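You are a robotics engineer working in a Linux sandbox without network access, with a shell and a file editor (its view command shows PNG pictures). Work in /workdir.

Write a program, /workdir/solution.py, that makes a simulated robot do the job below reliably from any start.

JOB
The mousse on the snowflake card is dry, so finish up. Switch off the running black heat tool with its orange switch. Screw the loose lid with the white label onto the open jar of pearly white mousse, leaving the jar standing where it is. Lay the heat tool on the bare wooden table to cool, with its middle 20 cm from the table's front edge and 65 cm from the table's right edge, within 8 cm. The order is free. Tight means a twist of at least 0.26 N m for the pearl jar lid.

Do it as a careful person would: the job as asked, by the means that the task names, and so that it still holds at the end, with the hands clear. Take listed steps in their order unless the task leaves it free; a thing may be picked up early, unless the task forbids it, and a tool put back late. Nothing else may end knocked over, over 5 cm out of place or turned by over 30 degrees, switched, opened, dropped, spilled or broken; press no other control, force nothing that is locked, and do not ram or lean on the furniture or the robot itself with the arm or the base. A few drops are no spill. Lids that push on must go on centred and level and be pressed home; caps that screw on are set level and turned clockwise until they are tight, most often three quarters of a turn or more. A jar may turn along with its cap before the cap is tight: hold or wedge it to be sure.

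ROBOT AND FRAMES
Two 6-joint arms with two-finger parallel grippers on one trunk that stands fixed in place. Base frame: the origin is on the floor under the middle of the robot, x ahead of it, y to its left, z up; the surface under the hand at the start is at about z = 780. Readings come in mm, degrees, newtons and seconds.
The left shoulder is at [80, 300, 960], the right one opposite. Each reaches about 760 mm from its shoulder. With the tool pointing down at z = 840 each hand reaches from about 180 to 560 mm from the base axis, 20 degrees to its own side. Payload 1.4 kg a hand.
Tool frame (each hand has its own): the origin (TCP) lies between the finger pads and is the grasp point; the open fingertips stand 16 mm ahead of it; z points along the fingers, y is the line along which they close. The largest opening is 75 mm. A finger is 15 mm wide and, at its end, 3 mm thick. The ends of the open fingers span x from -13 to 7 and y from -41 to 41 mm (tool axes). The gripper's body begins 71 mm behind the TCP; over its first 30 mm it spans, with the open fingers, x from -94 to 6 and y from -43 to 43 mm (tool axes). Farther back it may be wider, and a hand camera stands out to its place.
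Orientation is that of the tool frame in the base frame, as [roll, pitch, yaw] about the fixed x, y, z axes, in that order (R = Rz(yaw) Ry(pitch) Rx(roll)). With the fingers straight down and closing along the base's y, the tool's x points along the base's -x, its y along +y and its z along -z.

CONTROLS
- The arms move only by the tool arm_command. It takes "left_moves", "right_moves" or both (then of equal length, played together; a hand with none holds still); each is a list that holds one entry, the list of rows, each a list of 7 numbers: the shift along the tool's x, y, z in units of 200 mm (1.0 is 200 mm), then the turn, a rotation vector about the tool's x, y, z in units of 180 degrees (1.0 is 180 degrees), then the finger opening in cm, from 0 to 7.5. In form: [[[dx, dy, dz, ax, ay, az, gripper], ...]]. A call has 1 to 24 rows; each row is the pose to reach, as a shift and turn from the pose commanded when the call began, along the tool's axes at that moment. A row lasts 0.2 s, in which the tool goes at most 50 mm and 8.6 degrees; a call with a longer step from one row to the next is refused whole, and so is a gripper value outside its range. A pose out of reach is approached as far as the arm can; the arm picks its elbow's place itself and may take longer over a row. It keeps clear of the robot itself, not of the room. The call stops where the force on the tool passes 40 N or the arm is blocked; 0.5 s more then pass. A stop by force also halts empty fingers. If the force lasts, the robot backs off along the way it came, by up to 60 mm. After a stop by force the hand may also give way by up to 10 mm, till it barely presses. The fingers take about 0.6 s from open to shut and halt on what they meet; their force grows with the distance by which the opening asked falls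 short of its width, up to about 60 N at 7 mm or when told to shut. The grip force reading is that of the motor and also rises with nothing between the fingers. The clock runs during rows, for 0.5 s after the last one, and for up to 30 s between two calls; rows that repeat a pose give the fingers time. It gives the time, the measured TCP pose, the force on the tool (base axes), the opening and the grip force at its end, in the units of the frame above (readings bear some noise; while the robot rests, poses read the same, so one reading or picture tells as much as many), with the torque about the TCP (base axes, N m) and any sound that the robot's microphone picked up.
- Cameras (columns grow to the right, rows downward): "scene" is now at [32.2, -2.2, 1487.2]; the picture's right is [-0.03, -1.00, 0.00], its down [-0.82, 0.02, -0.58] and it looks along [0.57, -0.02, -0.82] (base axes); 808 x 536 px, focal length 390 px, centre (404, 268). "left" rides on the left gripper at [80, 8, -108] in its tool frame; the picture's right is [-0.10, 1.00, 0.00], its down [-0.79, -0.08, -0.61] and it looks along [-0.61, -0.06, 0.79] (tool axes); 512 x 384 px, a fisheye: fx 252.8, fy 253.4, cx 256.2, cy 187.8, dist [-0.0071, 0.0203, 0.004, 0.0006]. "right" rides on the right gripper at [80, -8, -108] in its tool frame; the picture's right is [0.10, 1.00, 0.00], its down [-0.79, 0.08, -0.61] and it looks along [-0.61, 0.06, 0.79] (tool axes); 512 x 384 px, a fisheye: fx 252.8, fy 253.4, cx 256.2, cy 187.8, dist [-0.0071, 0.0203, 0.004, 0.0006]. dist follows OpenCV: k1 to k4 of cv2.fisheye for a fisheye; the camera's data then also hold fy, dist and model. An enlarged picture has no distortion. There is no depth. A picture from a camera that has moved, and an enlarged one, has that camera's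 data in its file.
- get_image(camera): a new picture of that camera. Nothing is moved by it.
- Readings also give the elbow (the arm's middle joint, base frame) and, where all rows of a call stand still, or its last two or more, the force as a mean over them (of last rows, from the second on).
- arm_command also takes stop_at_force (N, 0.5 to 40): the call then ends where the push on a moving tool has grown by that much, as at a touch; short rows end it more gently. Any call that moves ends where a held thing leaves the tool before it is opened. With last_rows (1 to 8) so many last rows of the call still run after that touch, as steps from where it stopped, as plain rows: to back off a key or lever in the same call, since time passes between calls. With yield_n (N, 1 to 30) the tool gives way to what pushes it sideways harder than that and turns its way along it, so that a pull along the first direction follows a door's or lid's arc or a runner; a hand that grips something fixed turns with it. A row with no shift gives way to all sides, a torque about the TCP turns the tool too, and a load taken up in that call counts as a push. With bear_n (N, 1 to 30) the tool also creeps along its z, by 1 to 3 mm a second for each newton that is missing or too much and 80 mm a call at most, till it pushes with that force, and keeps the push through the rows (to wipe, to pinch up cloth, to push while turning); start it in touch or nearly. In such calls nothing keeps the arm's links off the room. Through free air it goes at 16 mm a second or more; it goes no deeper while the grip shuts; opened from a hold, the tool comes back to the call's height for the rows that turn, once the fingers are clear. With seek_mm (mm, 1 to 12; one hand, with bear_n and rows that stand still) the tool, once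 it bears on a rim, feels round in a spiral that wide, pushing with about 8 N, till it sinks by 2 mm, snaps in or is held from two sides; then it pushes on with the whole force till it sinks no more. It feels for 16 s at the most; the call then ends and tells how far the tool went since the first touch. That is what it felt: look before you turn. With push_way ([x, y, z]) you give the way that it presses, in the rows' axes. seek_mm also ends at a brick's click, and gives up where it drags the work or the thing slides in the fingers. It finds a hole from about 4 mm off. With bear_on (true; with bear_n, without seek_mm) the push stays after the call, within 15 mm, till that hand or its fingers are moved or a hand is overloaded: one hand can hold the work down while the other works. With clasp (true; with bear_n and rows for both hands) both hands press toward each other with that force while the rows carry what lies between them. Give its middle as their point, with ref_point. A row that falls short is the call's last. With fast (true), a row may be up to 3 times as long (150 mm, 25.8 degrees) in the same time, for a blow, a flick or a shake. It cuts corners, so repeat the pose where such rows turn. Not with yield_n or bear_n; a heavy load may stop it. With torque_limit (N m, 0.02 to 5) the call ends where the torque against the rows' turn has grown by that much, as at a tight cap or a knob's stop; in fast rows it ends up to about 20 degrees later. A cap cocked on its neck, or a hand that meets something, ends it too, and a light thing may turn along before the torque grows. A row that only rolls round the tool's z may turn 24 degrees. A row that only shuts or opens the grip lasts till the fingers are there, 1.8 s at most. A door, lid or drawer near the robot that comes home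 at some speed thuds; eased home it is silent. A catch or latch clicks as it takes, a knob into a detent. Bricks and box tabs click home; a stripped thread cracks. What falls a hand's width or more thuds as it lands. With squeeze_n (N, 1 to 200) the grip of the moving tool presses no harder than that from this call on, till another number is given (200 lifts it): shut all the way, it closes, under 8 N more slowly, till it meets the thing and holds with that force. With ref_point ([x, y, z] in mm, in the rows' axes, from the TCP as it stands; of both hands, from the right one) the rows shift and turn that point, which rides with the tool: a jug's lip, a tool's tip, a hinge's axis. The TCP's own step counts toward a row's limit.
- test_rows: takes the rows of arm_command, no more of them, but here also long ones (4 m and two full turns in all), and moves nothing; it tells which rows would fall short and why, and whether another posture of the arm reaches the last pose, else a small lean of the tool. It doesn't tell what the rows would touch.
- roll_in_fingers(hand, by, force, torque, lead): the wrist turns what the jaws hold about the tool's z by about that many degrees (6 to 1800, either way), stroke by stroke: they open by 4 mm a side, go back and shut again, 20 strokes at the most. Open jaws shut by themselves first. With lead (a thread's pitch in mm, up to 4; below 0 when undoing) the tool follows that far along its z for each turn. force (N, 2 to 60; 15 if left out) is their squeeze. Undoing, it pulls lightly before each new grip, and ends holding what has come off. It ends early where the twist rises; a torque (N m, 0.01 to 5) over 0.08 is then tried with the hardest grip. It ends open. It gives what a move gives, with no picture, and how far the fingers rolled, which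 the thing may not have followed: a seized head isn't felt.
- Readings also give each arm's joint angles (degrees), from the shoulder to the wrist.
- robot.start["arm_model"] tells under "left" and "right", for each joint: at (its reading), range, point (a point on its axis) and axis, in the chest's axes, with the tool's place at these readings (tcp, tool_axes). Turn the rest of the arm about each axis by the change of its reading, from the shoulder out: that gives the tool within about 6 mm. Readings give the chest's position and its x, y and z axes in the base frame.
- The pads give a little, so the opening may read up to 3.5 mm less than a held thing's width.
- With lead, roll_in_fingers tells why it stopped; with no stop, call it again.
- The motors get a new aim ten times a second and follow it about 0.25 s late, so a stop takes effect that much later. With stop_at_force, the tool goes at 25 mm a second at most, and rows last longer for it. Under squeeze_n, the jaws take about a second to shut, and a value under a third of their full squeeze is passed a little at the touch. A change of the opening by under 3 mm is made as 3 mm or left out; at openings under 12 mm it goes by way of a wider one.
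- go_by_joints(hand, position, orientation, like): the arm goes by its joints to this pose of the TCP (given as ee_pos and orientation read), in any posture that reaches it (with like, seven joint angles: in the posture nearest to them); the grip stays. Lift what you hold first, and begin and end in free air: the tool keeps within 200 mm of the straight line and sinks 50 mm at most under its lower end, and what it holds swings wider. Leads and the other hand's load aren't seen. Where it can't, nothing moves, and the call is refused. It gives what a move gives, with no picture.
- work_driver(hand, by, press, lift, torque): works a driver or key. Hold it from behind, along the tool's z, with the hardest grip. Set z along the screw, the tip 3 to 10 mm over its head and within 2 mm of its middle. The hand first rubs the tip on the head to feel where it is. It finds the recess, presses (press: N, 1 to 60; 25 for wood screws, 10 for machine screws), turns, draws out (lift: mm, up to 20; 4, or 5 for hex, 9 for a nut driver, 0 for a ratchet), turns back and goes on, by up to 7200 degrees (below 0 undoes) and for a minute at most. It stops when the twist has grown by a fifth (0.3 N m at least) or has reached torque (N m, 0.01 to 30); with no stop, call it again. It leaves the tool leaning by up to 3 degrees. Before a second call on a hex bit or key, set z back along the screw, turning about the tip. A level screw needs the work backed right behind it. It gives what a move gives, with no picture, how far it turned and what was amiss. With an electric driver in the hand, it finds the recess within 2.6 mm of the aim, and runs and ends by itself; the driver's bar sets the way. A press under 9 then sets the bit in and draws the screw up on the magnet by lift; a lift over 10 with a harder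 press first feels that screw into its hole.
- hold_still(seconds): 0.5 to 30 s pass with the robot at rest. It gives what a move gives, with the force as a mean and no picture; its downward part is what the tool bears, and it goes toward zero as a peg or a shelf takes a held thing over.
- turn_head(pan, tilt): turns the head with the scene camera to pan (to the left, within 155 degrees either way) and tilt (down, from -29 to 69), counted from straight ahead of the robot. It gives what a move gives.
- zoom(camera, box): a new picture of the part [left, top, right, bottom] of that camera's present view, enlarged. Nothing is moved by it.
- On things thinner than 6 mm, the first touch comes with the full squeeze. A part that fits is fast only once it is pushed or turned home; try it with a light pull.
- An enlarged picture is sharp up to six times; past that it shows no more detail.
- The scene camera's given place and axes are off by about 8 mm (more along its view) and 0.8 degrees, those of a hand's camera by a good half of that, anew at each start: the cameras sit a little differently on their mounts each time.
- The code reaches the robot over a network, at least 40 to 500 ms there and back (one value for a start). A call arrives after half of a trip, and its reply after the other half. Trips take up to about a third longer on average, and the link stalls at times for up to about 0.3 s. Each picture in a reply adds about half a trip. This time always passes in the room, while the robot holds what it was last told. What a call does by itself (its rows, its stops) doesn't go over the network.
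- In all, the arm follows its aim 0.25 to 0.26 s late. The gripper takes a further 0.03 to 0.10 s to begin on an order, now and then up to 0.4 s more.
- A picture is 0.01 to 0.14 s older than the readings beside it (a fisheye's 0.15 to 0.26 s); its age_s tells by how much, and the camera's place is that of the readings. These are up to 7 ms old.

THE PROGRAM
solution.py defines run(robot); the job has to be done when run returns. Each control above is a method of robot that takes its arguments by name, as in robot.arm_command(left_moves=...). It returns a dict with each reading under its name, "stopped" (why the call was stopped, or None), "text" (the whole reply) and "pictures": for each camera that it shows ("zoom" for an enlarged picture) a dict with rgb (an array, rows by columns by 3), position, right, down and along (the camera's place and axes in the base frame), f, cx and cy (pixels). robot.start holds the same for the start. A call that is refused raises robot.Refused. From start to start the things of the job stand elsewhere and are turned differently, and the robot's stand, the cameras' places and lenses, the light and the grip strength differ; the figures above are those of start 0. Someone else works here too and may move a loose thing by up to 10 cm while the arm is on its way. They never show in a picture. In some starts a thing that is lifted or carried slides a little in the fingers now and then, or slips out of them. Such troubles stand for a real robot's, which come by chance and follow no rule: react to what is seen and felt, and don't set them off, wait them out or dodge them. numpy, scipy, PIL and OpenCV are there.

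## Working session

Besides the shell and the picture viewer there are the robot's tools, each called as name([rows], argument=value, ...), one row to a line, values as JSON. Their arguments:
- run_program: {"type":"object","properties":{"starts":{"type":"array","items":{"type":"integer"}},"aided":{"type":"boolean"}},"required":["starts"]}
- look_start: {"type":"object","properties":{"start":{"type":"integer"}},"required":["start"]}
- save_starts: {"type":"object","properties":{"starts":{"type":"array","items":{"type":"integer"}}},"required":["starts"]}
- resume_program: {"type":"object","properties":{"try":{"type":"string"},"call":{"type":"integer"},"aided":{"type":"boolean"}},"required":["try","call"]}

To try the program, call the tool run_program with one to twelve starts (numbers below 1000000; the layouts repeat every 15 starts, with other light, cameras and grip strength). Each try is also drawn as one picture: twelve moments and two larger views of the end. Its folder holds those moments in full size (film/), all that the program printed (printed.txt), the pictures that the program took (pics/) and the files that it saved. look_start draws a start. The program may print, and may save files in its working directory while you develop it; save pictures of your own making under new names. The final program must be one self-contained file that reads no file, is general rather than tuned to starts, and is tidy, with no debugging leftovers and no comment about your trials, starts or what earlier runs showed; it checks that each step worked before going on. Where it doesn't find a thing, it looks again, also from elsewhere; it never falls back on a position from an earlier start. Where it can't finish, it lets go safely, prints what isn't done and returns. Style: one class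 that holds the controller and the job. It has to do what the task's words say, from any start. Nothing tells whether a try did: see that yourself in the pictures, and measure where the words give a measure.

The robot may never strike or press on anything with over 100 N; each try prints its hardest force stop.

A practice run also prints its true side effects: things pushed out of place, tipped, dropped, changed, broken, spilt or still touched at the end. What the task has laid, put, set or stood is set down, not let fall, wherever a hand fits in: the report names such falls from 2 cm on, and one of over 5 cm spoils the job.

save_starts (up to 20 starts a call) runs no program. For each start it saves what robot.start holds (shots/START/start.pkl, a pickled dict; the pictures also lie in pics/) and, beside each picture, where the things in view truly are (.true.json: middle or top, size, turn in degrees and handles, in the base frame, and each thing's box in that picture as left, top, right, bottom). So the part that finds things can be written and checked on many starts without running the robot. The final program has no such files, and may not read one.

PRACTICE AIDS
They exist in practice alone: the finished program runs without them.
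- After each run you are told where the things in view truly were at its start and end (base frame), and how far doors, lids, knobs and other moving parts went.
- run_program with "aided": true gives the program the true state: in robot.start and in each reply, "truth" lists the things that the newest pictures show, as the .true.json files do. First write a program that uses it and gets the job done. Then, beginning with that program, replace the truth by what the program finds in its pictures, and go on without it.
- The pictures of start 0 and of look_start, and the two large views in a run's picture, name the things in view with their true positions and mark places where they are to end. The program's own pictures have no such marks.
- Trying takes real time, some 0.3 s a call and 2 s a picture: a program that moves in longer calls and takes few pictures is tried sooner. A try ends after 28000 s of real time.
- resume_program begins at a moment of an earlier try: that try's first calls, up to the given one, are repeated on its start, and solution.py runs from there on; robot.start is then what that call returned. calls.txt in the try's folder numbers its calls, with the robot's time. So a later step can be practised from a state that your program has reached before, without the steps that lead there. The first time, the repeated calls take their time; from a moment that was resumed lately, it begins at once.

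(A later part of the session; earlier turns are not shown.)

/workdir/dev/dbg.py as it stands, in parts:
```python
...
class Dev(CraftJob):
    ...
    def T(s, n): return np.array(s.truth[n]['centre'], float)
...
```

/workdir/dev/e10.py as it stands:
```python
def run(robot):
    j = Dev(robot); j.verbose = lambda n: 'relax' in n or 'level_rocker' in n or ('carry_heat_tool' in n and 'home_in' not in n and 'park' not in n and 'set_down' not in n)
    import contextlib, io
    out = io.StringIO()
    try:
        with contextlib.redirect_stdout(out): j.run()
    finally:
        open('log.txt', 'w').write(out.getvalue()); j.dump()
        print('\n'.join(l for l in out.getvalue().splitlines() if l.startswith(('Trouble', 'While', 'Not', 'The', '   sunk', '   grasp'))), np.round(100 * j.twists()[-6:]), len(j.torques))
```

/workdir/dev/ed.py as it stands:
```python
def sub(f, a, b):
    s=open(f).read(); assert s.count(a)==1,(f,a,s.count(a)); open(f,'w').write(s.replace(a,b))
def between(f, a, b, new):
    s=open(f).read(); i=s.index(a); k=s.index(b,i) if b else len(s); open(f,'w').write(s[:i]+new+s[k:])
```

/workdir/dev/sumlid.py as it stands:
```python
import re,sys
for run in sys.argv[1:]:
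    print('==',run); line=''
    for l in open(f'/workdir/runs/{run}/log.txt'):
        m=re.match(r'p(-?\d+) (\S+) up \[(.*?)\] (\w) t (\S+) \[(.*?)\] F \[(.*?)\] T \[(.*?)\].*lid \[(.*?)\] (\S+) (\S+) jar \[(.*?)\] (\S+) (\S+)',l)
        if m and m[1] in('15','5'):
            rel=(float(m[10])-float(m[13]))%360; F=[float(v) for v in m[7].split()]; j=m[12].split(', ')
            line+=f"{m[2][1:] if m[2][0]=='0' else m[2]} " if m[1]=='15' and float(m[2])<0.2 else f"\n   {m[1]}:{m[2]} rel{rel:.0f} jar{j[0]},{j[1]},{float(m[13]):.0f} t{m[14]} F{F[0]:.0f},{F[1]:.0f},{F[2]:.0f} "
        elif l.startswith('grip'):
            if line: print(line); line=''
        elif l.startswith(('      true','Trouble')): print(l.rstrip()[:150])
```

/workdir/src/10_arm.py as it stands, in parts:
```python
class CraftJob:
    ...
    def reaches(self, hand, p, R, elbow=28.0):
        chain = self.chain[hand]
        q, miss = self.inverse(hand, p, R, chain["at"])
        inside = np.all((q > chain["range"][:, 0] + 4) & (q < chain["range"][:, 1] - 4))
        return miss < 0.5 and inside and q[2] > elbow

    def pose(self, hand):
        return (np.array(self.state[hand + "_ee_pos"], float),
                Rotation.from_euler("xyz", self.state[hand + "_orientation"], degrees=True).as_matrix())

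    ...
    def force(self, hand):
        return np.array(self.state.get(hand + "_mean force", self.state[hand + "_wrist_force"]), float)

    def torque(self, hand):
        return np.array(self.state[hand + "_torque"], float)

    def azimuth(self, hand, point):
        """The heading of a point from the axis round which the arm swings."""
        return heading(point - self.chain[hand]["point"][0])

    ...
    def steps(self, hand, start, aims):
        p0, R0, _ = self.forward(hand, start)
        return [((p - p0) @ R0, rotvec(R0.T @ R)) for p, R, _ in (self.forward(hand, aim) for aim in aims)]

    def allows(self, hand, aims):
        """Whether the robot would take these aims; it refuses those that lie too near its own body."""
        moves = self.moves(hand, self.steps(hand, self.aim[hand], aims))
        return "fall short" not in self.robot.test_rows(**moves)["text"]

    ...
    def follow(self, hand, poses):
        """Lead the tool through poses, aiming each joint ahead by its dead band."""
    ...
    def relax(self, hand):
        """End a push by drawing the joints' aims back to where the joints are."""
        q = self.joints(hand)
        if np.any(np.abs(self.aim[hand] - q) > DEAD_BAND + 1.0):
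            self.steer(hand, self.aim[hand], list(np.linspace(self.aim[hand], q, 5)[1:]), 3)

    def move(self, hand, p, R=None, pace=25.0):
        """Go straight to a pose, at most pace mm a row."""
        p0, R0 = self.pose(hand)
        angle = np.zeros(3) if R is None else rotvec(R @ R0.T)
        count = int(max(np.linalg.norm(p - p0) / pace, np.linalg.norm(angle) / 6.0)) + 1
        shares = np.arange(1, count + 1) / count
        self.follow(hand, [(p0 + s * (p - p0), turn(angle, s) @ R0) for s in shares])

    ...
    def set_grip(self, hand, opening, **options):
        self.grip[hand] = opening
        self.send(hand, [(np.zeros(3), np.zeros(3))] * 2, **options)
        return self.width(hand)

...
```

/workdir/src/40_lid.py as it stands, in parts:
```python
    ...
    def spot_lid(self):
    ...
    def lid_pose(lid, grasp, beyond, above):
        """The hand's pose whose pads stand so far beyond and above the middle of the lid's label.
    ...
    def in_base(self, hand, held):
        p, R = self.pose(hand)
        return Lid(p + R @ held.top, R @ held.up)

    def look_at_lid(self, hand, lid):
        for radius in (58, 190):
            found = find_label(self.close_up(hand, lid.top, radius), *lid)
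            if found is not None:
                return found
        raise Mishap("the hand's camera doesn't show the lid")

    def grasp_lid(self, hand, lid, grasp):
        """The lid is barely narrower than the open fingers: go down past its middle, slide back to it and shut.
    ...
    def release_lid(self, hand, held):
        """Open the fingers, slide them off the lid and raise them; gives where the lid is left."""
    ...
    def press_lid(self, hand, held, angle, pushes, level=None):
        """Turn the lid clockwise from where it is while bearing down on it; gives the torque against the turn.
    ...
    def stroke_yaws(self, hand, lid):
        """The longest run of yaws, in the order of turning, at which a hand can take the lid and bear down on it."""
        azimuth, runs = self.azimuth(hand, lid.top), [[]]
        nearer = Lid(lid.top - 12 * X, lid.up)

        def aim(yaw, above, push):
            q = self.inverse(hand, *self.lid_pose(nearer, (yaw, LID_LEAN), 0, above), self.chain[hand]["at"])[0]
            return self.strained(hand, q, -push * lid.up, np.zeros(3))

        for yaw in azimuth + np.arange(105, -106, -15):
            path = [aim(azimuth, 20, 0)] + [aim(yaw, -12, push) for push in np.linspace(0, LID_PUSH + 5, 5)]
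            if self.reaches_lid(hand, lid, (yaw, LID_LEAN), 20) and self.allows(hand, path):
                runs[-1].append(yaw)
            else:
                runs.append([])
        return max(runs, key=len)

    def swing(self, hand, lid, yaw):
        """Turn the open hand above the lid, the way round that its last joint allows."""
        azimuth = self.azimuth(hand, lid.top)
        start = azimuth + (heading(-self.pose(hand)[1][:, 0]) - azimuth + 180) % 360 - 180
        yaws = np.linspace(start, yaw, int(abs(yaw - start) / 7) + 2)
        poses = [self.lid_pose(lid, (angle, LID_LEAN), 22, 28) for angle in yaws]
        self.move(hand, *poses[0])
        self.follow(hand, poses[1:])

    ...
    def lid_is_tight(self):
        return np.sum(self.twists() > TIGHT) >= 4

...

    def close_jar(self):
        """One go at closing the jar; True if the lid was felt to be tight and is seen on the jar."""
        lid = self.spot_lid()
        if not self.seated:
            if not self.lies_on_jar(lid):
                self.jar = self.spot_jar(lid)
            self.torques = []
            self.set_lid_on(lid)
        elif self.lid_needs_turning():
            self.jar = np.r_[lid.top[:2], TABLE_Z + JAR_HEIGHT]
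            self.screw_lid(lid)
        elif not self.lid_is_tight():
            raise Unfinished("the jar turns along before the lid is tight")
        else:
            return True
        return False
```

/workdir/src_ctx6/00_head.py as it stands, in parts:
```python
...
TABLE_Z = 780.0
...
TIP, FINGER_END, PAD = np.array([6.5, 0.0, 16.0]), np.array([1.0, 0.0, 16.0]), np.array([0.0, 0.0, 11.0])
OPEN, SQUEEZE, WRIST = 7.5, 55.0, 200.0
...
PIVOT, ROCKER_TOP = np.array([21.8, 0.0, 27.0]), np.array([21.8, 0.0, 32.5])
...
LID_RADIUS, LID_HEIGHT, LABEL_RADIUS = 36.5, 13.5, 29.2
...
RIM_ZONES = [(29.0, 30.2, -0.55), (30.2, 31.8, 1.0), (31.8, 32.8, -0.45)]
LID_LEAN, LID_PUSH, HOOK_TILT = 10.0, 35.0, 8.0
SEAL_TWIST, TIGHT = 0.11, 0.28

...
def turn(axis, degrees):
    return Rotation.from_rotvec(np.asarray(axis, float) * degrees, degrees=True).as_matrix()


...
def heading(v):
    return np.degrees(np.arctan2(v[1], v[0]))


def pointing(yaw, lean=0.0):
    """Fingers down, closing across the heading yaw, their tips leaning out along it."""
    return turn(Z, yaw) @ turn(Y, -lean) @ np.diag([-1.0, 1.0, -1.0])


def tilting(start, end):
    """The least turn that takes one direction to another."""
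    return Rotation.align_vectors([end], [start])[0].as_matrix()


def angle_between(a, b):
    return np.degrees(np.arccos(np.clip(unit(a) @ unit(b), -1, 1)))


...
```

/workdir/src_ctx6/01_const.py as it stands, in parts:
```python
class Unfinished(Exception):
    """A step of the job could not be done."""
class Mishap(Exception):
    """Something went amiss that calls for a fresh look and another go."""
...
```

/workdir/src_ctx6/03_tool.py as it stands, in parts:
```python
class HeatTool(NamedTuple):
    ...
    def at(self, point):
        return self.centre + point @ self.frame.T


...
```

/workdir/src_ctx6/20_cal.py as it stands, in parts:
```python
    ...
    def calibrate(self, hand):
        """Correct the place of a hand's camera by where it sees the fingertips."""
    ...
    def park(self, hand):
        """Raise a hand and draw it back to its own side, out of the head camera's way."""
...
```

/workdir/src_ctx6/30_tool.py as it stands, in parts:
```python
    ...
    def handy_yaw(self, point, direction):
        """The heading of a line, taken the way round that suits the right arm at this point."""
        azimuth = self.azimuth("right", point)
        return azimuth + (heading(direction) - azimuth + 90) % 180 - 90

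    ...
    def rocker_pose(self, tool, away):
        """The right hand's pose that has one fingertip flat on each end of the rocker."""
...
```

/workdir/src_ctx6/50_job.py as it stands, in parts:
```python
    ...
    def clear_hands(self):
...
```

```bash
cd /workdir && for n in 14 16 18 19 20; do echo "--- e$n"; cat dev/e$n.py; done; ls runs | tr '\n' ' '
```

```text
--- e14
class Stop(Exception): pass
class P(Dev):
    def centre_lid(s, hand, held, level, yaw, seat):
        s.loud = False
        R = pointing(yaw, LID_LEAN); R = tilting(R @ held.up, level) @ R
        for w in (turn(Z, yaw) @ [55.0, 0.0, 18.0], turn(Z, yaw) @ [55.0, 0.0, 18.0], 27 * Z):
            s.settle(hand, seat + w, R, within=2, pace=12); p = s.pose(hand)[0]
            held, off = s.look_at_mouth(hand, held, level, p - seat); seat = p - off
        fr = turn(Z, s.azimuth(hand, seat))
        def probe(tag, h):
            p, Rn = s.pose(hand); _, off = s.look_at_mouth(hand, held, level, p - seat)
            print(f'{tag:8s} res', (p - seat - h * Z) @ fr, 'rot', rotvec(Rn @ R.T) @ fr, 'seat', (p - off - seat) @ fr, 'lid res', (p + Rn @ held.top - seat - h * Z - R @ held.top) @ fr)
        for tag, d in (('above', [0,0,14]), ('above', [0,0,14]), ('below', [0,0,-14]), ('out', [10,0,0]), ('in', [-10,0,0]), ('left', [0,10,0]), ('right', [0,-10,0]), ('above', [0,0,14]), ('ab+left', [0,5,14]), ('ab+left', [0,5,14])):
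            s.move(hand, seat + 27 * Z + fr @ d, R, pace=12); s.move(hand, seat + 27 * Z, R, pace=5); probe(tag, 27)
        s.move(hand, seat + 60 * Z, R, pace=12)
        for h in (45, 35, 27, 22):
            s.move(hand, seat + h * Z, R, pace=5); probe(f'down{h}', h)
        raise Stop
def run(robot):
    j = P(robot); j.loud = False
    try: j.close_jar()
    except Stop: pass
--- e16
def run(robot):
    j = Dev(robot); j.loud = False
    try: probe(j)
    finally: j.dump()
def probe(j):
    j.clear_hands()
    lid = j.spot_lid(); j.jar = j.spot_jar(lid)
    hand, grasp = j.choose_grasp(lid); j.calibrate(hand)
    j.move(hand, *j.lid_pose(lid, grasp, 22, 70))
    lid, held = j.grasp_lid(hand, j.look_at_lid(hand, lid), grasp)
    start, R = j.pose(hand)
    swung = j.azimuth(hand, j.jar) - j.azimuth(hand, lid.top)
    level = turn(Z, swung) @ lid.up
    seat = j.jar + LID_HEIGHT * Z - turn(Z, swung) @ R @ held.top
    j.settle(hand, np.r_[start[:2], seat[2] + 25], R, within=5, pace=8)
    yaw = grasp[0] + swung; F = turn(Z, yaw)
    R = pointing(yaw, grasp[1]); R = tilting(R @ held.up, level) @ R
    def true(): return j.T('pearl jar lid') - j.T('pearl mousse jar') - [0, 0, 21.75]
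    def goto(off):
        nonlocal seat
        for _ in range(2):
            j.settle(hand, seat + F @ off, R, within=1.5, pace=12); seat = j.pose(hand)[0] - true()
    goto([0, 0, 32]); print('table ref error', round(seat[2] - start[2] - 30, 1))
    for off in ([0, 0, 30], [4, 2, 30], [-4, -2, 30], [0, 0, 40], [3, -3, 42], [0, 0, 20], [0, 0, 8], [0, 0, 70], [25, 0, 45]):
        j.settle(hand, seat + F @ off, R, within=1.5, pace=12)
        l = j.in_base(hand, held); rim = l.top - F @ off - LID_HEIGHT * Z
        j.keep('mouth', CraftJob.close_up(j, hand, (l.top + rim) / 2, 48 + np.linalg.norm(l.top - rim) / 2), camera=hand, held=held, level=level, seat=seat, true=true(), yaw=yaw)
    def line(tag):
        t = j.truth
        print(f"  {tag} read {(j.pose(hand)[0] - seat) @ F} true {true() @ F} tilt {t['pearl jar lid'].get('tilt')} jar {j.T('pearl mousse jar')[:2]} F {j.force(hand) @ F} t {j.state['clock']}")
    for off in ([3.5, 0], [-3.5, 0], [0, 3.5], [6, 0]):
        goto([*off, 14]); goto([*off, 6]); print('offset', off)
        j.move(hand, seat + F @ [*off, -3], R, pace=3); line('low')
        Rn = j.pose(hand)[1]
        rep = j.send(hand, [(np.zeros(3), np.zeros(3))] * 3, bear_n=10, seek_mm=6, push_way=(-level @ Rn).tolist())
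        line('seek'); print('    ', [l for l in rep['text'].splitlines() if ':' not in l[:24]][:3], rep['stopped'])
        j.aim[hand] = j.joints(hand); j.slack[hand] = np.zeros(6)
        j.move(hand, j.pose(hand)[0] + 22 * Z, pace=5); line('up')
        held = j.in_hand(hand, j.look_at_lid(hand, j.in_base(hand, held)))
        R = pointing(yaw, grasp[1]); R = tilting(R @ held.up, level) @ R
--- e18
class D2(Dev):
    limit = None
    def send(s, hand, steps, **o):
        if s.limit: o['torque_limit'] = s.limit
        return super().send(hand, steps, **o)
def run(robot):
    j = D2(robot); j.verbose = lambda n: False; j.loud = False
    j.clear_hands(); j.seated = True
    lid = j.spot_lid(); j.jar = np.r_[lid.top[:2], 810]
    hand = 'right'
    j.calibrate(hand)
    j.move(hand, *j.lid_pose(lid, (j.azimuth(hand, lid.top), LID_LEAN), 22, 50))
    lid = j.look_at_lid(hand, lid)
    yaws = j.stroke_yaws(hand, lid); print(yaws)
    j.swing(hand, lid, yaws[0])
    for k in range(0):
        (p, R) = j.pose(hand); held = j.in_hand(hand, lid)
        t = CraftJob.press_lid(j, hand, Lid(PAD, held.up), lid.up, 15, [0] * 3); print('free', round(t, 2), end=' ')
    held = j.grasp_lid(hand, lid, (yaws[0], LID_LEAN))[1]
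    level = j.in_base(hand, held).up
    push = 32
    for L in (0.18, 0.22, 0.26, 0.30, 0.34):
        j.press_lid(hand, held, level, 0, np.linspace(8, push - 2, 5))
        j.show(hand, f'L {L}', 'pearl jar lid', 'pearl mousse jar')
        for k in range(3):
            j.limit = L
            try: j.press_lid(hand, held, level, 10, [push] * 5)
            except Mishap as e: print(e); break
            finally: j.limit = None
            j.show(hand, '  on', 'pearl jar lid', 'pearl mousse jar')
            push += 0.7 * (35 - j.force(hand) @ level)
            j.press_lid(hand, held, level, -2, [push] * 2)
            j.show(hand, '  back')
        j.show(hand, '  after', 'pearl jar lid', 'pearl mousse jar')
        j.press_lid(hand, held, level, -3, [20, 10, 5])
    j.press_lid(hand, held, level, 0, [3, 0])
    j.release_lid(hand, held); j.park(hand)
--- e19
TWIST = 0.55
--- e20
TWIST = 0.6; TIGHT = 0.15
def run(robot):
    j = Dev(robot); j.verbose = lambda n: 'relax' in n
    import contextlib, io
    out = io.StringIO(); j.seated = True
    try:
        with contextlib.redirect_stdout(out): j.clear_hands(); print('The result', j.attempt(j.close_jar))
    finally:
        open('log.txt', 'w').write(out.getvalue()); j.dump()
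        print('\n'.join(l for l in out.getvalue().splitlines() if l.startswith(('Trouble', 'While', 'Not', 'The', '   grasp'))), round(j.twist, 2))
002_start0 003_start0 003_start3 004_start2 004_start5 004_start8 005_start0 006_start0 007_start0 008_start0 009_start0 010_start0 011_start8 012_start8 013_start5 013_start8 014_start8 015_start8 016_start8 017_start0 017_start1 017_start2 017_start6 018_start0 019_start0 020_start0 021_start0 022_start0 023_start0 023_start6 024_start0 025_start0 025_start2 026_start2 027_start0 027_start14 027_start2 028_start12 028_start2 028_start3 028_start8 029_start12 029_start2 029_start8 030_start12 030_start2 030_start8 031_start12 031_start14 031_start2 031_start8 032_start10 032_start13 032_start2 032_start23 032_start7 033_start10 034_start10 035_start10 035_start14 035_start8 036_start8 037_start10 038_start0 038_start1 038_start3 038_start4 038_start5 038_start6 039_start107 039_start112 039_start113 039_start114 039_start115 039_start116 039_start117 039_start118 039_start119 040_start104674 040_start11785 040_start120896 040_start13907 040_start2015 040_start3112 040_start40433 040_start5129 040_start61235 040_start7346 040_start81452 040_start9563 
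```

```bash
cd /workdir && python3 dev/sumlid.py $(ls runs | grep -E '^03[67]') 2>&1 | cut -c1-150 | head -150
```

```text
== 036_start8
.12 .15 .15 .14 .11 .08 .09 .06 .02 .09 .07 .02 .07 -0.01 .02 
.13 
   15:0.21 rel26 jar483,89,-27 t0 F-2,1,35 
   5:0.24 rel23 jar483,89,-27 t0 F3,-2,36 
   5:0.29 rel20 jar483,89,-27 t0 F2,-1,35 
   5:0.33 rel18 jar483,89,-27 t0 F-1,0,34 
   5:0.40 rel16 jar483,89,-27 t0 F1,-1,35 
   5:0.45 rel13 jar483,89,-27 t0 F4,-2,35 
   5:0.41 rel13 jar482,89,-29 t0 F-3,1,35 
   5:0.42 rel13 jar482,89,-31 t0 F2,-1,35 
   5:0.44 rel13 jar482,89,-33 t0 F-1,-0,35 
== 037_start10
.11 .11 .13 .15 .12 .13 .11 .10 .07 .14 .09 .08 .06 .04 .07 
.11 
   15:0.29 rel125 jar415,-25,-133 t0 F3,2,35 
   5:0.37 rel123 jar415,-25,-133 t0 F1,0,35 
   5:0.45 rel121 jar415,-25,-133 t0 F2,2,35 
   5:0.46 rel119 jar415,-25,-133 t0 F-2,-2,34 
   5:0.41 rel118 jar415,-25,-134 t0 F2,0,36 
   5:0.45 rel117 jar415,-25,-135 t0 F2,2,35 
   5:0.41 rel117 jar415,-25,-137 t0 F0,-1,35 
   5:0.45 rel117 jar415,-26,-139 t0 F3,1,36 
   5:0.44 rel117 jar415,-26,-140 t0 F-1,-1,35 
```

```bash
cd /workdir && cat > /tmp/ed2.py <<'EOF'
import sys; sys.path.insert(0,'dev')
from ed import *
between('src/30_tool.py', '    def rocker_pose', '    def look_at_heat_tool', '''    def rocker_pose(self, tool, away):
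        """The right hand's pose that has one fingertip on each end of the rocker, leaning as far as reach demands."""
        across = self.handy_yaw(tool.centre, tool.frame[:, 1])
        level = turn(tool.frame[:, 1], -2.0 * np.sign(tool.rocker_angle)) @ tilting(Z, tool.frame[:, 2])
        for lean in range(0, 31, 3):
            R = level @ pointing(across, lean)
            p = tool.at(ROCKER_TOP + away * Z) - R @ FINGER_END
            if self.reaches("right", p, R):
                return p, R
        raise Unfinished("the switch is out of reach")

''')
EOF
python3 /tmp/ed2.py
cat > dev/e21.py <<'EOF'
def run(robot):
    j = Dev(robot); j.verbose = lambda n: False; j.loud = False
    j.clear_hands(); j.seated = True
    lid = j.spot_lid(); j.jar = np.r_[lid.top[:2], 810]
    def rel(): return (j.truth['pearl jar lid']['yaw'] - j.truth['pearl mousse jar']['yaw']) % 360
    for hand in ('right', 'left'):
        lid = j.spot_lid()
        yaws = j.stroke_yaws(hand, lid)
        if len(yaws) < 3: continue
        j.calibrate(hand)
        j.move(hand, *j.lid_pose(lid, (j.azimuth(hand, lid.top), LID_LEAN), 22, 50))
        for yaw in yaws[:-1:3]:
          try:
            lid = j.look_at_lid(hand, lid)
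            j.swing(hand, lid, yaw)
            held = j.grasp_lid(hand, lid, (yaw, LID_LEAN))[1]
            push = LID_PUSH - 3; r0 = rel(); c0 = j.T('pearl mousse jar'); y0 = j.truth['pearl mousse jar']['yaw']
            for pushes in (np.linspace(8, push, 5), [push]): j.press_lid(hand, held, 0, pushes)
            ts = []; l0 = j.in_base(hand, held)
            for k in range(7):
                push = min(push + 0.7 * (LID_PUSH - j.force(hand)[2]), LID_PUSH + 10)
                ts.append(j.press_lid(hand, held, 5, [push] * 3))
            l1 = j.in_base(hand, held); T = j.torque(hand)
            j.press_lid(hand, held, -2, np.linspace(push, 0, 6)[1:])
            print(hand, f'yaw {yaw - j.azimuth(hand, lid.top):.0f}', np.round(100 * np.array(ts)), f'rel {r0:.0f}->{rel():.0f} jar', (j.T('pearl mousse jar') - c0)[:2], round(j.truth['pearl mousse jar']['yaw'] - y0), 'drift', (l1.top - l0.top)[:2], np.degrees(l1.up - l0.up)[:2], 'T', np.round(100 * T[:2]), 'up', np.degrees(lid.up[:2]))
            lid = j.release_lid(hand, held)
          except Mishap as e:
            print('mishap', e); j.relax(hand); j.set_grip(hand, OPEN); j.move(hand, j.pose(hand)[0] + 40 * Z)
        j.swing(hand, lid, j.azimuth(hand, lid.top)); j.park(hand)
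EOF
dev/mk.sh dev/e21.py; for s in 81452 61235 7346 5129; do tail -1 runs/040_start$s/calls.txt; done
```

```text
324 317.9 s zoom
318 399.1 s zoom
334 338.1 s zoom
333 300.7 s zoom
```

resume_program(try="040_start81452", call=323, aided=true)

```text
start 81452: the program ran to its end; ended at 584 s after 275 calls; force stops 0; side effects: none; picture: runs/041_start81452/film.png
truly, at the start (base frame, mm): heat tool switch middle [617.0, -153.0, 841.0], turned to 14.0 degrees (shut 0.0, open 14.0); pearl mousse jar middle [420.0, -60.0, 795.0], turned 141.0 degrees; heat tool middle [641.0, -128.0, 813.0], turned 45.0 degrees; craft table middle [702.0, -50.0, 390.0], turned -90.0 degrees; craft spatula middle [400.0, 354.0, 786.0], turned -90.0 degrees; pearl jar lid middle [440.0, 110.0, 787.0], turned -90.0 degrees; plain teal card middle [595.0, 335.0, 780.0], its own corners [[536.0, 401.0, 780.0], [546.0, 261.0, 780.0], [654.0, 269.0, 780.0], [644.0, 409.0, 780.0]], 100% lying open; heat tool cord middle [655.0, -459.0, 788.0]; right tape strip middle [683.0, -182.0, 789.0], turned -90.0 degrees; wire stand middle [682.0, -152.0, 813.0], turned to 0.0 degrees (shut 0.0, open 65.0); white card middle [730.0, 340.0, 780.0], its own corners [[682.0, 414.0, 780.0], [670.0, 275.0, 780.0], [778.0, 266.0, 780.0], [790.0, 405.0, 780.0]], 100% lying open; snowflake stencil middle [677.0, -107.0, 787.0], turned -84.0 degrees; left tape strip middle [643.0, -46.0, 789.0], turned -90.0 degrees; glass craft mat middle [733.0, -59.0, 783.0], turned -90.0 degrees; far tape strip middle [763.0, -85.0, 789.0], turned -90.0 degrees; heat tool plug middle [680.0, -625.0, 828.0], turned -90.0 degrees
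truly, at the end (base frame, mm): heat tool switch middle [435.0, -282.0, 834.0], turned to -0.1 degrees (shut 0.0, open 14.0); pearl mousse jar middle [398.0, -74.0, 795.0], turned 11.0 degrees; heat tool middle [448.0, -249.0, 806.0], turned 66.0 degrees; craft table middle [702.0, -50.0, 390.0], turned -90.0 degrees; craft spatula middle [400.0, 354.0, 786.0], turned -90.0 degrees; wire stand middle [494.0, -257.0, 804.0], turned to 0.0 degrees (shut 0.0, open 65.0); plain teal card middle [595.0, 335.0, 780.0], its own corners [[536.0, 401.0, 780.0], [546.0, 261.0, 780.0], [654.0, 269.0, 780.0], [644.0, 409.0, 780.0]], 100% lying open; pearl jar lid middle [398.0, -74.0, 806.0], turned -142.0 degrees; heat tool cord middle [611.0, -491.0, 788.0]
truly, parts that move: heat tool switch turns from 0 (shut) to 14 (open) degrees: 14 at the start, -1.6 to 14 on the way, -0.1 at the end; wire stand turns from 0 (shut) to 65 (open) degrees: 0 at the start, 0 to 0 on the way, 0 at the end
right yaw 104 [15. 13. 17. 15. 32. 34. 39.] rel 209->209 jar [ 0. 10.] -18 drift [-0.7 10.6] [ 0.  -0.9] T [-9. 10.] up [-3.6  0.1]
right yaw 57 [34. 32. 34. 38. 37. 40. 36.] rel 209->209 jar [-2. -2.] -14 drift [-1.4 -2.8] [0.1 0.2] T [-13.  23.] up [-3.5 -1.3]
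right yaw 13 [38. 41. 40. 42. 40. 41. 40.] rel 209->208 jar [-3. -2.] -13 drift [-3.3 -1.3] [0.3 0.6] T [10. 16.] up [-3.8 -0.8]
right yaw -32 [44. 44. 45. 41. 40. 45. 47.] rel 208->208 jar [-4. -1.] -15 drift [-3.3 -1.4] [-0.4  0.4] T [20. 14.] up [-3.7 -0.1]
right yaw -77 [42. 41. 45. 44. 44. 47. 44.] rel 208->207 jar [-2. -2.] -16 drift [-2.6 -0.6] [0.2 0.5] T [29.  8.] up [-3.1  0.3]
left yaw 106 [26. 20. 18. 20. 39. 24. 27.] rel 207->207 jar [7. 5.] -19 drift [6.4 2.3] [-0.5 -0.5] T [ -5. -24.] up [-1.3  4.3]
```

resume_program(try="040_start61235", call=317, aided=true)

```text
start 61235: the program ran to its end; ended at 925 s after 410 calls; force stops 0; side effects: none; picture: runs/042_start61235/film.png
truly, at the start (base frame, mm): heat tool switch middle [517.0, -103.0, 841.0], turned to 14.0 degrees (shut 0.0, open 14.0); pearl mousse jar middle [348.0, 41.0, 795.0], turned -45.0 degrees; heat tool middle [541.0, -78.0, 813.0], turned 45.0 degrees; craft table middle [602.0, 0.0, 390.0], turned -90.0 degrees; plain teal card middle [495.0, 385.0, 780.0], its own corners [[436.0, 451.0, 780.0], [446.0, 311.0, 780.0], [554.0, 319.0, 780.0], [544.0, 459.0, 780.0]], 100% lying open; pearl jar lid middle [340.0, 160.0, 787.0], turned -90.0 degrees; craft spatula middle [300.0, 404.0, 786.0], turned -90.0 degrees; heat tool cord middle [555.0, -409.0, 788.0]; right tape strip middle [583.0, -132.0, 789.0], turned -90.0 degrees; white card middle [630.0, 390.0, 780.0], its own corners [[582.0, 464.0, 780.0], [570.0, 325.0, 780.0], [678.0, 316.0, 780.0], [690.0, 455.0, 780.0]], 100% lying open; wire stand middle [582.0, -102.0, 813.0], turned to 0.0 degrees (shut 0.0, open 65.0); snowflake stencil middle [577.0, -57.0, 787.0], turned -84.0 degrees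; heat tool plug middle [580.0, -575.0, 828.0], turned -90.0 degrees; left tape strip middle [543.0, 4.0, 789.0], turned -90.0 degrees; teal snowflake card middle [612.0, 46.0, 787.0], its own corners [[525.0, 62.0, 787.0], [618.0, -43.0, 788.0], [698.0, 29.0, 787.0], [606.0, 134.0, 787.0]], 100% lying open; brown gift tag middle [750.0, 370.0, 781.0], turned -82.0 degrees
truly, at the end (base frame, mm): heat tool switch middle [360.0, -220.0, 834.0], turned to -0.1 degrees (shut 0.0, open 14.0); pearl mousse jar middle [349.0, 55.0, 795.0], turned 135.0 degrees; heat tool middle [357.0, -185.0, 806.0], turned 93.0 degrees; craft table middle [602.0, 0.0, 390.0], turned -90.0 degrees; craft spatula middle [300.0, 404.0, 786.0], turned -90.0 degrees; plain teal card middle [495.0, 385.0, 780.0], its own corners [[436.0, 451.0, 780.0], [446.0, 311.0, 780.0], [554.0, 319.0, 780.0], [544.0, 459.0, 780.0]], 100% lying open; wire stand middle [402.0, -172.0, 804.0], turned to 0.0 degrees (shut 0.0, open 65.0); heat tool cord middle [557.0, -447.0, 788.0]; heat tool plug middle [580.0, -575.0, 828.0], turned -90.0 degrees; pearl jar lid middle [349.0, 55.0, 806.0], turned 171.0 degrees; white card middle [630.0, 390.0, 780.0], its own corners [[582.0, 464.0, 780.0], [570.0, 325.0, 780.0], [678.0, 316.0, 780.0], [690.0, 455.0, 780.0]], 100% lying open; cotton rag middle [545.0, 696.0, 781.0], its own corners [[427.0, 809.0, 781.0], [428.0, 593.0, 781.0], [647.0, 592.0, 781.0], [647.0, 807.0, 782.0]], 100% lying open; right tape strip middle [584.0, -132.0, 789.0], turned -90.0 degrees
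truly, parts that move: heat tool switch turns from 0 (shut) to 14 (open) degrees: 14 at the start, -2.2 to 14 on the way, -0.1 at the end; wire stand turns from 0 (shut) to 65 (open) degrees: 0 at the start, 0 to 0 on the way, 0 at the end
right yaw 104 [40. 32. 40. 36. 38. 29. 30.] rel 39->39 jar [-2.  5.] -16 drift [-2.2  5.7] [ 0.9 -0.8] T [  3. -61.] up [ 1.1 -2.8]
right yaw 58 [38. 45. 40. 47. 42. 41. 40.] rel 40->39 jar [-1.  4.] -14 drift [0.1 2.7] [ 0.1 -0.2] T [ -3. -46.] up [ 1.8 -3.2]
right yaw 13 [45. 45. 42. 46. 38. 50. 43.] rel 39->39 jar [-1.  0.] -12 drift [-0.9 -0.6] [-0.3  0.1] T [  4. -25.] up [ 1.5 -3.2]
right yaw -32 [41. 43. 45. 46. 44. 48. 42.] rel 38->39 jar [1. 1.] -15 drift [1.1 0.3] [-2.6  0.2] T [-23.   3.] up [ 1.1 -3. ]
right yaw -77 [33. 38. 46. 24. 35. 33. 36.] rel 39->38 jar [ 1. -7.] -17 drift [ 1.3 -5.4] [-0.9  1.4] T [-14.   7.] up [ 1.  -2.6]
left yaw 103 [43. 44. 46. 48. 41. 42. 45.] rel 39->38 jar [0. 0.] -16 drift [-0.6  0.2] [0.5 0.1] T [-11.  -5.] up [-0.9 -1.1]
left yaw 58 [47. 43. 47. 44. 43. 42. 46.] rel 38->38 jar [0. 1.] -13 drift [0.2 1. ] [ 0.5 -0.1] T [-17. -22.] up [-0.9 -1.1]
left yaw 13 [41. 46. 44. 41. 43. 42. 44.] rel 37->37 jar [-1.  2.] 345 drift [-2.   1.6] [ 1.  -0.5] T [ -9. -24.] up [-0.8 -1.1]
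left yaw -32 [37. 40. 37. 40. 41. 41. 37.] rel 37->37 jar [1. 3.] -14 drift [0.7 3.6] [ 0.2 -1. ] T [-27. -44.] up [-0.8 -1. ]
left yaw -78 [39. 31. 39. 35. 39. 39. 37.] rel 37->37 jar [0. 0.] -16 drift [-0.2  0.3] [0.3 0.1] T [-15. -11.] up [-1.  -1.2]
```

```bash
cd /workdir && cat > /tmp/ed3.py <<'EOF'
import sys; sys.path.insert(0,'dev')
from ed import *
f='src/40_lid.py'
sub(f, "for yaw in azimuth + np.arange(105, -106, -15):", "for yaw in azimuth + np.arange(STROKE, -STROKE - 1, -15):")
between(f, '    def swing(', '    def close_jar(', '''    def yaw_off_reach(self, hand, lid):
        """How far a hand is turned from the heading along which its arm reaches for the lid."""
        return (heading(-self.pose(hand)[1][:, 0]) - self.azimuth(hand, lid.top) + 180) % 360 - 180

    def swing(self, hand, lid, yaw):
        """Turn the open hand above the lid, the way round that its last joint allows."""
        start = self.azimuth(hand, lid.top) + self.yaw_off_reach(hand, lid)
        yaws = np.linspace(start, yaw, int(abs(yaw - start) / 7) + 2)
        poses = [self.lid_pose(lid, (angle, LID_LEAN), 22, 28) for angle in yaws]
        self.move(hand, *poses[0])
        self.follow(hand, poses[1:])

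    def twists(self):
        """The torques felt against the lid's turn, beyond that of the freely running thread."""
        return np.array(self.torques) - np.median(self.torques[:10] or [0.0])

    def tightness(self):
        """The greatest twist that was kept up over four steps."""
        return np.convolve(np.r_[0.0, self.twists()], np.ones(4) / 4).max()

    def sealing_steps(self):
        return np.sum(self.twists() > SEAL_TWIST)

    def lid_needs_turning(self):
        """False once the lid is well tight, and also where the jar only turns along or the thread never ends."""
        return self.tightness() < TIGHT + 0.035 and self.sealing_steps() < 28 and len(self.torques) < 70

    def turn_lid(self, hand, held):
        """One stroke, in short steps once the seal is felt. The push keeps the jar from turning along.

        The stroke ends early where the jar begins to wander or the hand to tip.
        """
        push, twist, last_step = LID_PUSH - 3, 0.0, self.sealing_steps() + 10
        for pushes in (np.linspace(8, push, 5), [push]):
            self.press_lid(hand, held, 0, pushes)
        first = lid = self.in_base(hand, held)
        while self.lid_needs_turning() and self.sealing_steps() < last_step:
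            (p, R), angle = self.pose(hand), 15 if twist < SEAL_TWIST else 5
            astray = np.linalg.norm((lid.top - first.top)[:2]) > 5 or angle_between(lid.up, first.up) > 3
            if astray or self.yaw_off_reach(hand, lid) < -STROKE or not self.reaches(hand, p, turn(Z, -angle) @ R, 20):
                break
            push = min(push + 0.7 * (LID_PUSH - self.force(hand)[2]), LID_PUSH + 10)
            try:
                self.torques.append(self.press_lid(hand, held, angle, [push] * 3))
            except Cramped:
                break
            lid, twist = self.in_base(hand, held), self.twists()[-1]
        self.press_lid(hand, held, -8 * max(twist, 0), np.linspace(push, 0, 6)[1:])

    def screw_lid(self, lid):
        """Turn the lid stroke by stroke till it is tight, with the hand that has the most room for it.

        The push is truest with the hand in line with its arm, so the last strokes begin near there.
        """
        def room(side):
            stretch = np.linalg.norm(lid.top - self.chain[side]["point"][0])
            return min(len(self.stroke_yaws(side, lid)), 8) - stretch / 40

        hand, last_yaws = max(self.chain, key=room), itertools.cycle((15, -15, 45))
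        self.calibrate(hand)
        self.move(hand, *self.lid_pose(lid, (self.azimuth(hand, lid.top), LID_LEAN), 22, 50))
        for _ in range(12):
            lid = self.look_at_lid(hand, lid)
            if lid.top[2] < TABLE_Z + LID_HEIGHT + 11:
                self.seated, self.jar = False, None
                raise Mishap("the lid lies on the table")
            yaws = np.array(self.stroke_yaws(hand, lid))
            if len(yaws) == 0:
                raise Unfinished("no hand has room to turn the lid")
            wanted = self.azimuth(hand, lid.top) + (next(last_yaws) if self.tightness() > SEAL_TWIST else STROKE)
            yaw = min(max(wanted, yaws[-1] + 30), yaws[0])
            self.swing(hand, lid, yaw)
            held = self.grasp_lid(hand, lid, (yaw, LID_LEAN))[1]
            self.turn_lid(hand, held)
            lid = self.release_lid(hand, held)
            if not self.lid_needs_turning():
                self.seated = self.tightness() > SEAL_TWIST
                break
        self.swing(hand, lid, self.azimuth(hand, lid.top))
        self.park(hand)

''')
sub(f, "elif not self.lid_is_tight():", "elif self.tightness() < TIGHT:")
sub('src/00_head.py', "LID_LEAN, LID_PUSH, HOOK_TILT = 10.0, 35.0, 8.0\nSEAL_TWIST, TIGHT = 0.11, 0.28", "LID_LEAN, LID_PUSH, HOOK_TILT, STROKE = 10.0, 35.0, 8.0, 75.0\nSEAL_TWIST, TIGHT = 0.11, 0.26")
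for e in ('dev/e10.py','dev/e13.py'):
    sub(e, "len(j.torques))", "len(j.torques), round(j.tightness(), 3), 'run', round(np.median(j.torques[:10] or [0]), 2), 'strokes', out.getvalue().count('\\np-'))")
EOF
python3 /tmp/ed3.py; dev/mk.sh dev/e13.py; awk 'length > 120 {print FILENAME": "FNR": "length}' src/*.py
```

```text
(no output)
```

run_program(starts=[61235,81452,104674,3112], aided=true)

```text
start 61235: the program ran to its end; ended at 225 s after 187 calls; force stops 0; side effects: none; picture: runs/043_start61235/film.png
truly, at the start (base frame, mm): heat tool switch middle [517.0, -103.0, 841.0], turned to 14.0 degrees (shut 0.0, open 14.0); pearl mousse jar middle [348.0, 41.0, 795.0], turned -45.0 degrees; heat tool middle [541.0, -78.0, 813.0], turned 45.0 degrees; craft table middle [602.0, 0.0, 390.0], turned -90.0 degrees; plain teal card middle [495.0, 385.0, 780.0], its own corners [[436.0, 451.0, 780.0], [446.0, 311.0, 780.0], [554.0, 319.0, 780.0], [544.0, 459.0, 780.0]], 100% lying open; pearl jar lid middle [340.0, 160.0, 787.0], turned -90.0 degrees; craft spatula middle [300.0, 404.0, 786.0], turned -90.0 degrees; heat tool cord middle [555.0, -409.0, 788.0]; right tape strip middle [583.0, -132.0, 789.0], turned -90.0 degrees; white card middle [630.0, 390.0, 780.0], its own corners [[582.0, 464.0, 780.0], [570.0, 325.0, 780.0], [678.0, 316.0, 780.0], [690.0, 455.0, 780.0]], 100% lying open; wire stand middle [582.0, -102.0, 813.0], turned to 0.0 degrees (shut 0.0, open 65.0); snowflake stencil middle [577.0, -57.0, 787.0], turned -84.0 degrees; heat tool plug middle [580.0, -575.0, 828.0], turned -90.0 degrees; left tape strip middle [543.0, 4.0, 789.0], turned -90.0 degrees; teal snowflake card middle [612.0, 46.0,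 787.0], its own corners [[525.0, 62.0, 787.0], [618.0, -43.0, 788.0], [698.0, 29.0, 787.0], [606.0, 134.0, 787.0]], 100% lying open; brown gift tag middle [750.0, 370.0, 781.0], turned -82.0 degrees
truly, at the end (base frame, mm): heat tool switch middle [517.0, -103.0, 841.0], turned to 14.0 degrees (shut 0.0, open 14.0); pearl mousse jar middle [348.0, 37.0, 795.0], turned -43.0 degrees; heat tool middle [541.0, -78.0, 813.0], turned 45.0 degrees; craft table middle [602.0, 0.0, 390.0], turned -90.0 degrees; craft spatula middle [300.0, 404.0, 786.0], turned -90.0 degrees; plain teal card middle [495.0, 385.0, 780.0], its own corners [[436.0, 451.0, 780.0], [446.0, 311.0, 780.0], [554.0, 319.0, 780.0], [544.0, 459.0, 780.0]], 100% lying open; heat tool cord middle [555.0, -409.0, 788.0]; heat tool plug middle [580.0, -575.0, 828.0], turned -90.0 degrees; pearl jar lid middle [348.0, 37.0, 806.0], turned -16.0 degrees; white card middle [630.0, 390.0, 780.0], its own corners [[582.0, 464.0, 780.0], [570.0, 325.0, 780.0], [678.0, 316.0, 780.0], [690.0, 455.0, 780.0]], 100% lying open; cotton rag middle [545.0, 696.0, 781.0], its own corners [[427.0, 809.0, 781.0], [428.0, 593.0, 781.0], [647.0, 592.0, 781.0], [647.0, 807.0, 782.0]], 100% lying open; right tape strip middle [583.0, -132.0, 789.0], turned -90.0 degrees; wire stand middle [582.0, -102.0, 813.0], turned to 0.0 degrees (shut 0.0, open 65.0)
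truly, parts that move: heat tool switch turns from 0 (shut) to 14 (open) degrees: 14 at the start, 14 to 14 on the way, 14 at the end; wire stand turns from 0 (shut) to 65 (open) degrees: 0 at the start, 0 to 0 on the way, 0 at the end
   grasp left [-28.4  10. ]
The result True [25. 27. 32. 29. 29. 36.] 22 0.315 run 0.1 strokes 1

start 81452: the program ran to its end; ended at 177 s after 188 calls; force stops 0; side effects: none; picture: runs/043_start81452/film.png
truly, at the start (base frame, mm): heat tool switch middle [617.0, -153.0, 841.0], turned to 14.0 degrees (shut 0.0, open 14.0); pearl mousse jar middle [420.0, -60.0, 795.0], turned 141.0 degrees; heat tool middle [641.0, -128.0, 813.0], turned 45.0 degrees; craft table middle [702.0, -50.0, 390.0], turned -90.0 degrees; craft spatula middle [400.0, 354.0, 786.0], turned -90.0 degrees; pearl jar lid middle [440.0, 110.0, 787.0], turned -90.0 degrees; plain teal card middle [595.0, 335.0, 780.0], its own corners [[536.0, 401.0, 780.0], [546.0, 261.0, 780.0], [654.0, 269.0, 780.0], [644.0, 409.0, 780.0]], 100% lying open; heat tool cord middle [655.0, -459.0, 788.0]; right tape strip middle [683.0, -182.0, 789.0], turned -90.0 degrees; wire stand middle [682.0, -152.0, 813.0], turned to 0.0 degrees (shut 0.0, open 65.0); white card middle [730.0, 340.0, 780.0], its own corners [[682.0, 414.0, 780.0], [670.0, 275.0, 780.0], [778.0, 266.0, 780.0], [790.0, 405.0, 780.0]], 100% lying open; snowflake stencil middle [677.0, -107.0, 787.0], turned -84.0 degrees; left tape strip middle [643.0, -46.0, 789.0], turned -90.0 degrees; glass craft mat middle [733.0, -59.0, 783.0], turned -90.0 degrees; far tape strip middle [763.0, -85.0, 789.0], turned -90.0 degrees; heat tool plug middle [680.0, -625.0, 828.0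], turned -90.0 degrees
truly, at the end (base frame, mm): heat tool switch middle [617.0, -153.0, 841.0], turned to 14.0 degrees (shut 0.0, open 14.0); pearl mousse jar middle [426.0, -70.0, 795.0], turned 137.0 degrees; heat tool middle [641.0, -128.0, 813.0], turned 45.0 degrees; craft table middle [702.0, -50.0, 390.0], turned -90.0 degrees; craft spatula middle [400.0, 354.0, 786.0], turned -90.0 degrees; plain teal card middle [595.0, 335.0, 780.0], its own corners [[536.0, 401.0, 780.0], [546.0, 261.0, 780.0], [654.0, 269.0, 780.0], [644.0, 409.0, 780.0]], 100% lying open; pearl jar lid middle [426.0, -70.0, 806.0], turned -9.0 degrees; heat tool cord middle [655.0, -459.0, 788.0]
truly, parts that move: heat tool switch turns from 0 (shut) to 14 (open) degrees: 14 at the start, 14 to 14 on the way, 14 at the end; wire stand turns from 0 (shut) to 65 (open) degrees: 0 at the start, 0 to 0 on the way, 0 at the end
   grasp left [-26.6  18. ]
The result True [ 4. 14. 22. 31. 31. 36.] 21 0.299 run 0.09 strokes 2

start 104674: the program ran to its end; ended at 168 s after 186 calls; force stops 0; side effects: none; picture: runs/043_start104674/film.png
truly, at the start (base frame, mm): heat tool switch middle [567.0, -103.0, 841.0], turned to 14.0 degrees (shut 0.0, open 14.0); pearl mousse jar middle [365.0, 16.0, 795.0], turned -141.0 degrees; heat tool middle [591.0, -78.0, 813.0], turned 45.0 degrees; craft table middle [652.0, 0.0, 390.0], turned -90.0 degrees; pearl jar lid middle [390.0, 160.0, 787.0], turned -90.0 degrees; craft spatula middle [350.0, 404.0, 786.0], turned -90.0 degrees; plain teal card middle [545.0, 385.0, 780.0], its own corners [[486.0, 451.0, 780.0], [496.0, 311.0, 780.0], [604.0, 319.0, 780.0], [594.0, 459.0, 780.0]], 100% lying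 open; heat tool cord middle [605.0, -409.0, 788.0]; right tape strip middle [633.0, -132.0, 789.0], turned -90.0 degrees; white card middle [680.0, 390.0, 780.0], its own corners [[632.0, 464.0, 780.0], [620.0, 325.0, 780.0], [728.0, 316.0, 780.0], [740.0, 455.0, 780.0]], 100% lying open; wire stand middle [632.0, -102.0, 813.0], turned to 0.0 degrees (shut 0.0, open 65.0); snowflake stencil middle [627.0, -57.0, 787.0], turned -84.0 degrees; heat tool plug middle [630.0, -575.0, 828.0], turned -90.0 degrees; left tape strip middle [593.0, 4.0, 789.0], turned -90.0 degrees; teal snowflake card middle [662.0, 46.0, 787.0], its own corners [[575.0, 62.0, 787.0], [668.0, -43.0, 788.0], [748.0, 29.0, 787.0], [656.0, 134.0, 787.0]], 100% lying open; far tape strip middle [713.0, -35.0, 789.0], turned -90.0 degrees
truly, at the end (base frame, mm): heat tool switch middle [567.0, -103.0, 841.0], turned to 14.0 degrees (shut 0.0, open 14.0); pearl mousse jar middle [369.0, 11.0, 795.0], turned -145.0 degrees; heat tool middle [591.0, -78.0, 813.0], turned 45.0 degrees; craft table middle [652.0, 0.0, 390.0], turned -90.0 degrees; craft spatula middle [350.0, 404.0, 786.0], turned -90.0 degrees; plain teal card middle [545.0, 385.0, 780.0], its own corners [[486.0, 451.0, 780.0], [496.0, 311.0, 780.0], [604.0, 319.0, 780.0], [594.0, 459.0, 780.0]], 100% lying open; heat tool cord middle [605.0, -409.0, 788.0]; heat tool plug middle [630.0, -575.0, 828.0], turned -90.0 degrees; pearl jar lid middle [369.0, 11.0, 806.0], turned -12.0 degrees; white card middle [680.0, 390.0, 780.0], its own corners [[632.0, 464.0, 780.0], [620.0, 325.0, 780.0], [728.0, 316.0, 780.0], [740.0, 455.0, 780.0]], 100% lying open
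truly, parts that move: heat tool switch turns from 0 (shut) to 14 (open) degrees: 14 at the start, 14 to 14 on the way, 14 at the end; wire stand turns from 0 (shut) to 65 (open) degrees: 0 at the start, 0 to 0 on the way, 0 at the end
   grasp left [-21.5  10. ]
The result True [ 6.  6. 29. 29. 35. 30.] 20 0.307 run 0.06 strokes 1

start 3112: the program ran to its end; ended at 224 s after 179 calls; force stops 0; side effects: none; picture: runs/043_start3112/film.png
truly, at the start (base frame, mm): heat tool switch middle [617.0, -103.0, 841.0], turned to 14.0 degrees (shut 0.0, open 14.0); pearl mousse jar middle [432.0, 69.0, 795.0], turned 82.0 degrees; heat tool middle [641.0, -78.0, 813.0], turned 45.0 degrees; craft table middle [702.0, 0.0, 390.0], turned -90.0 degrees; craft spatula middle [400.0, 404.0, 786.0], turned -90.0 degrees; pearl jar lid middle [440.0, 160.0, 787.0], turned -90.0 degrees; plain teal card middle [595.0, 385.0, 780.0], its own corners [[536.0, 451.0, 780.0], [546.0, 311.0, 780.0], [654.0, 319.0, 780.0], [644.0, 459.0, 780.0]], 100% lying open; heat tool cord middle [655.0, -409.0, 788.0]; right tape strip middle [683.0, -132.0, 789.0], turned -90.0 degrees; wire stand middle [682.0, -102.0, 813.0], turned to 0.0 degrees (shut 0.0, open 65.0); white card middle [730.0, 390.0, 780.0], its own corners [[682.0, 464.0, 780.0], [670.0, 325.0, 780.0], [778.0, 316.0, 780.0], [790.0, 455.0, 780.0]], 100% lying open; snowflake stencil middle [677.0, -57.0, 787.0], turned -84.0 degrees; left tape strip middle [643.0, 4.0, 789.0], turned -90.0 degrees; heat tool plug middle [680.0, -575.0, 828.0], turned -90.0 degrees; teal snowflake card middle [712.0, 46.0, 787.0], its own corners [[625.0, 62.0, 787.0], [718.0, -43.0, 788.0], [798.0,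 29.0, 787.0], [706.0, 134.0, 787.0]], 100% lying open
truly, at the end (base frame, mm): heat tool switch middle [617.0, -103.0, 841.0], turned to 14.0 degrees (shut 0.0, open 14.0); pearl mousse jar middle [438.0, 81.0, 795.0], turned 84.0 degrees; heat tool middle [641.0, -78.0, 813.0], turned 45.0 degrees; craft table middle [702.0, 0.0, 390.0], turned -90.0 degrees; craft spatula middle [400.0, 404.0, 786.0], turned -90.0 degrees; plain teal card middle [595.0, 385.0, 780.0], its own corners [[536.0, 451.0, 780.0], [546.0, 311.0, 780.0], [654.0, 319.0, 780.0], [644.0, 459.0, 780.0]], 100% lying open; pearl jar lid middle [438.0, 81.0, 806.0], turned -19.0 degrees; heat tool cord middle [655.0, -409.0, 788.0]
truly, parts that move: heat tool switch turns from 0 (shut) to 14 (open) degrees: 14 at the start, 14 to 14 on the way, 14 at the end; wire stand turns from 0 (shut) to 65 (open) degrees: 0 at the start, 0 to 0 on the way, 0 at the end
   grasp left [41.1 10. ]
The result True [ 5. 23. 29. 33. 32. 34.] 22 0.318 run 0.08 strokes 2
```

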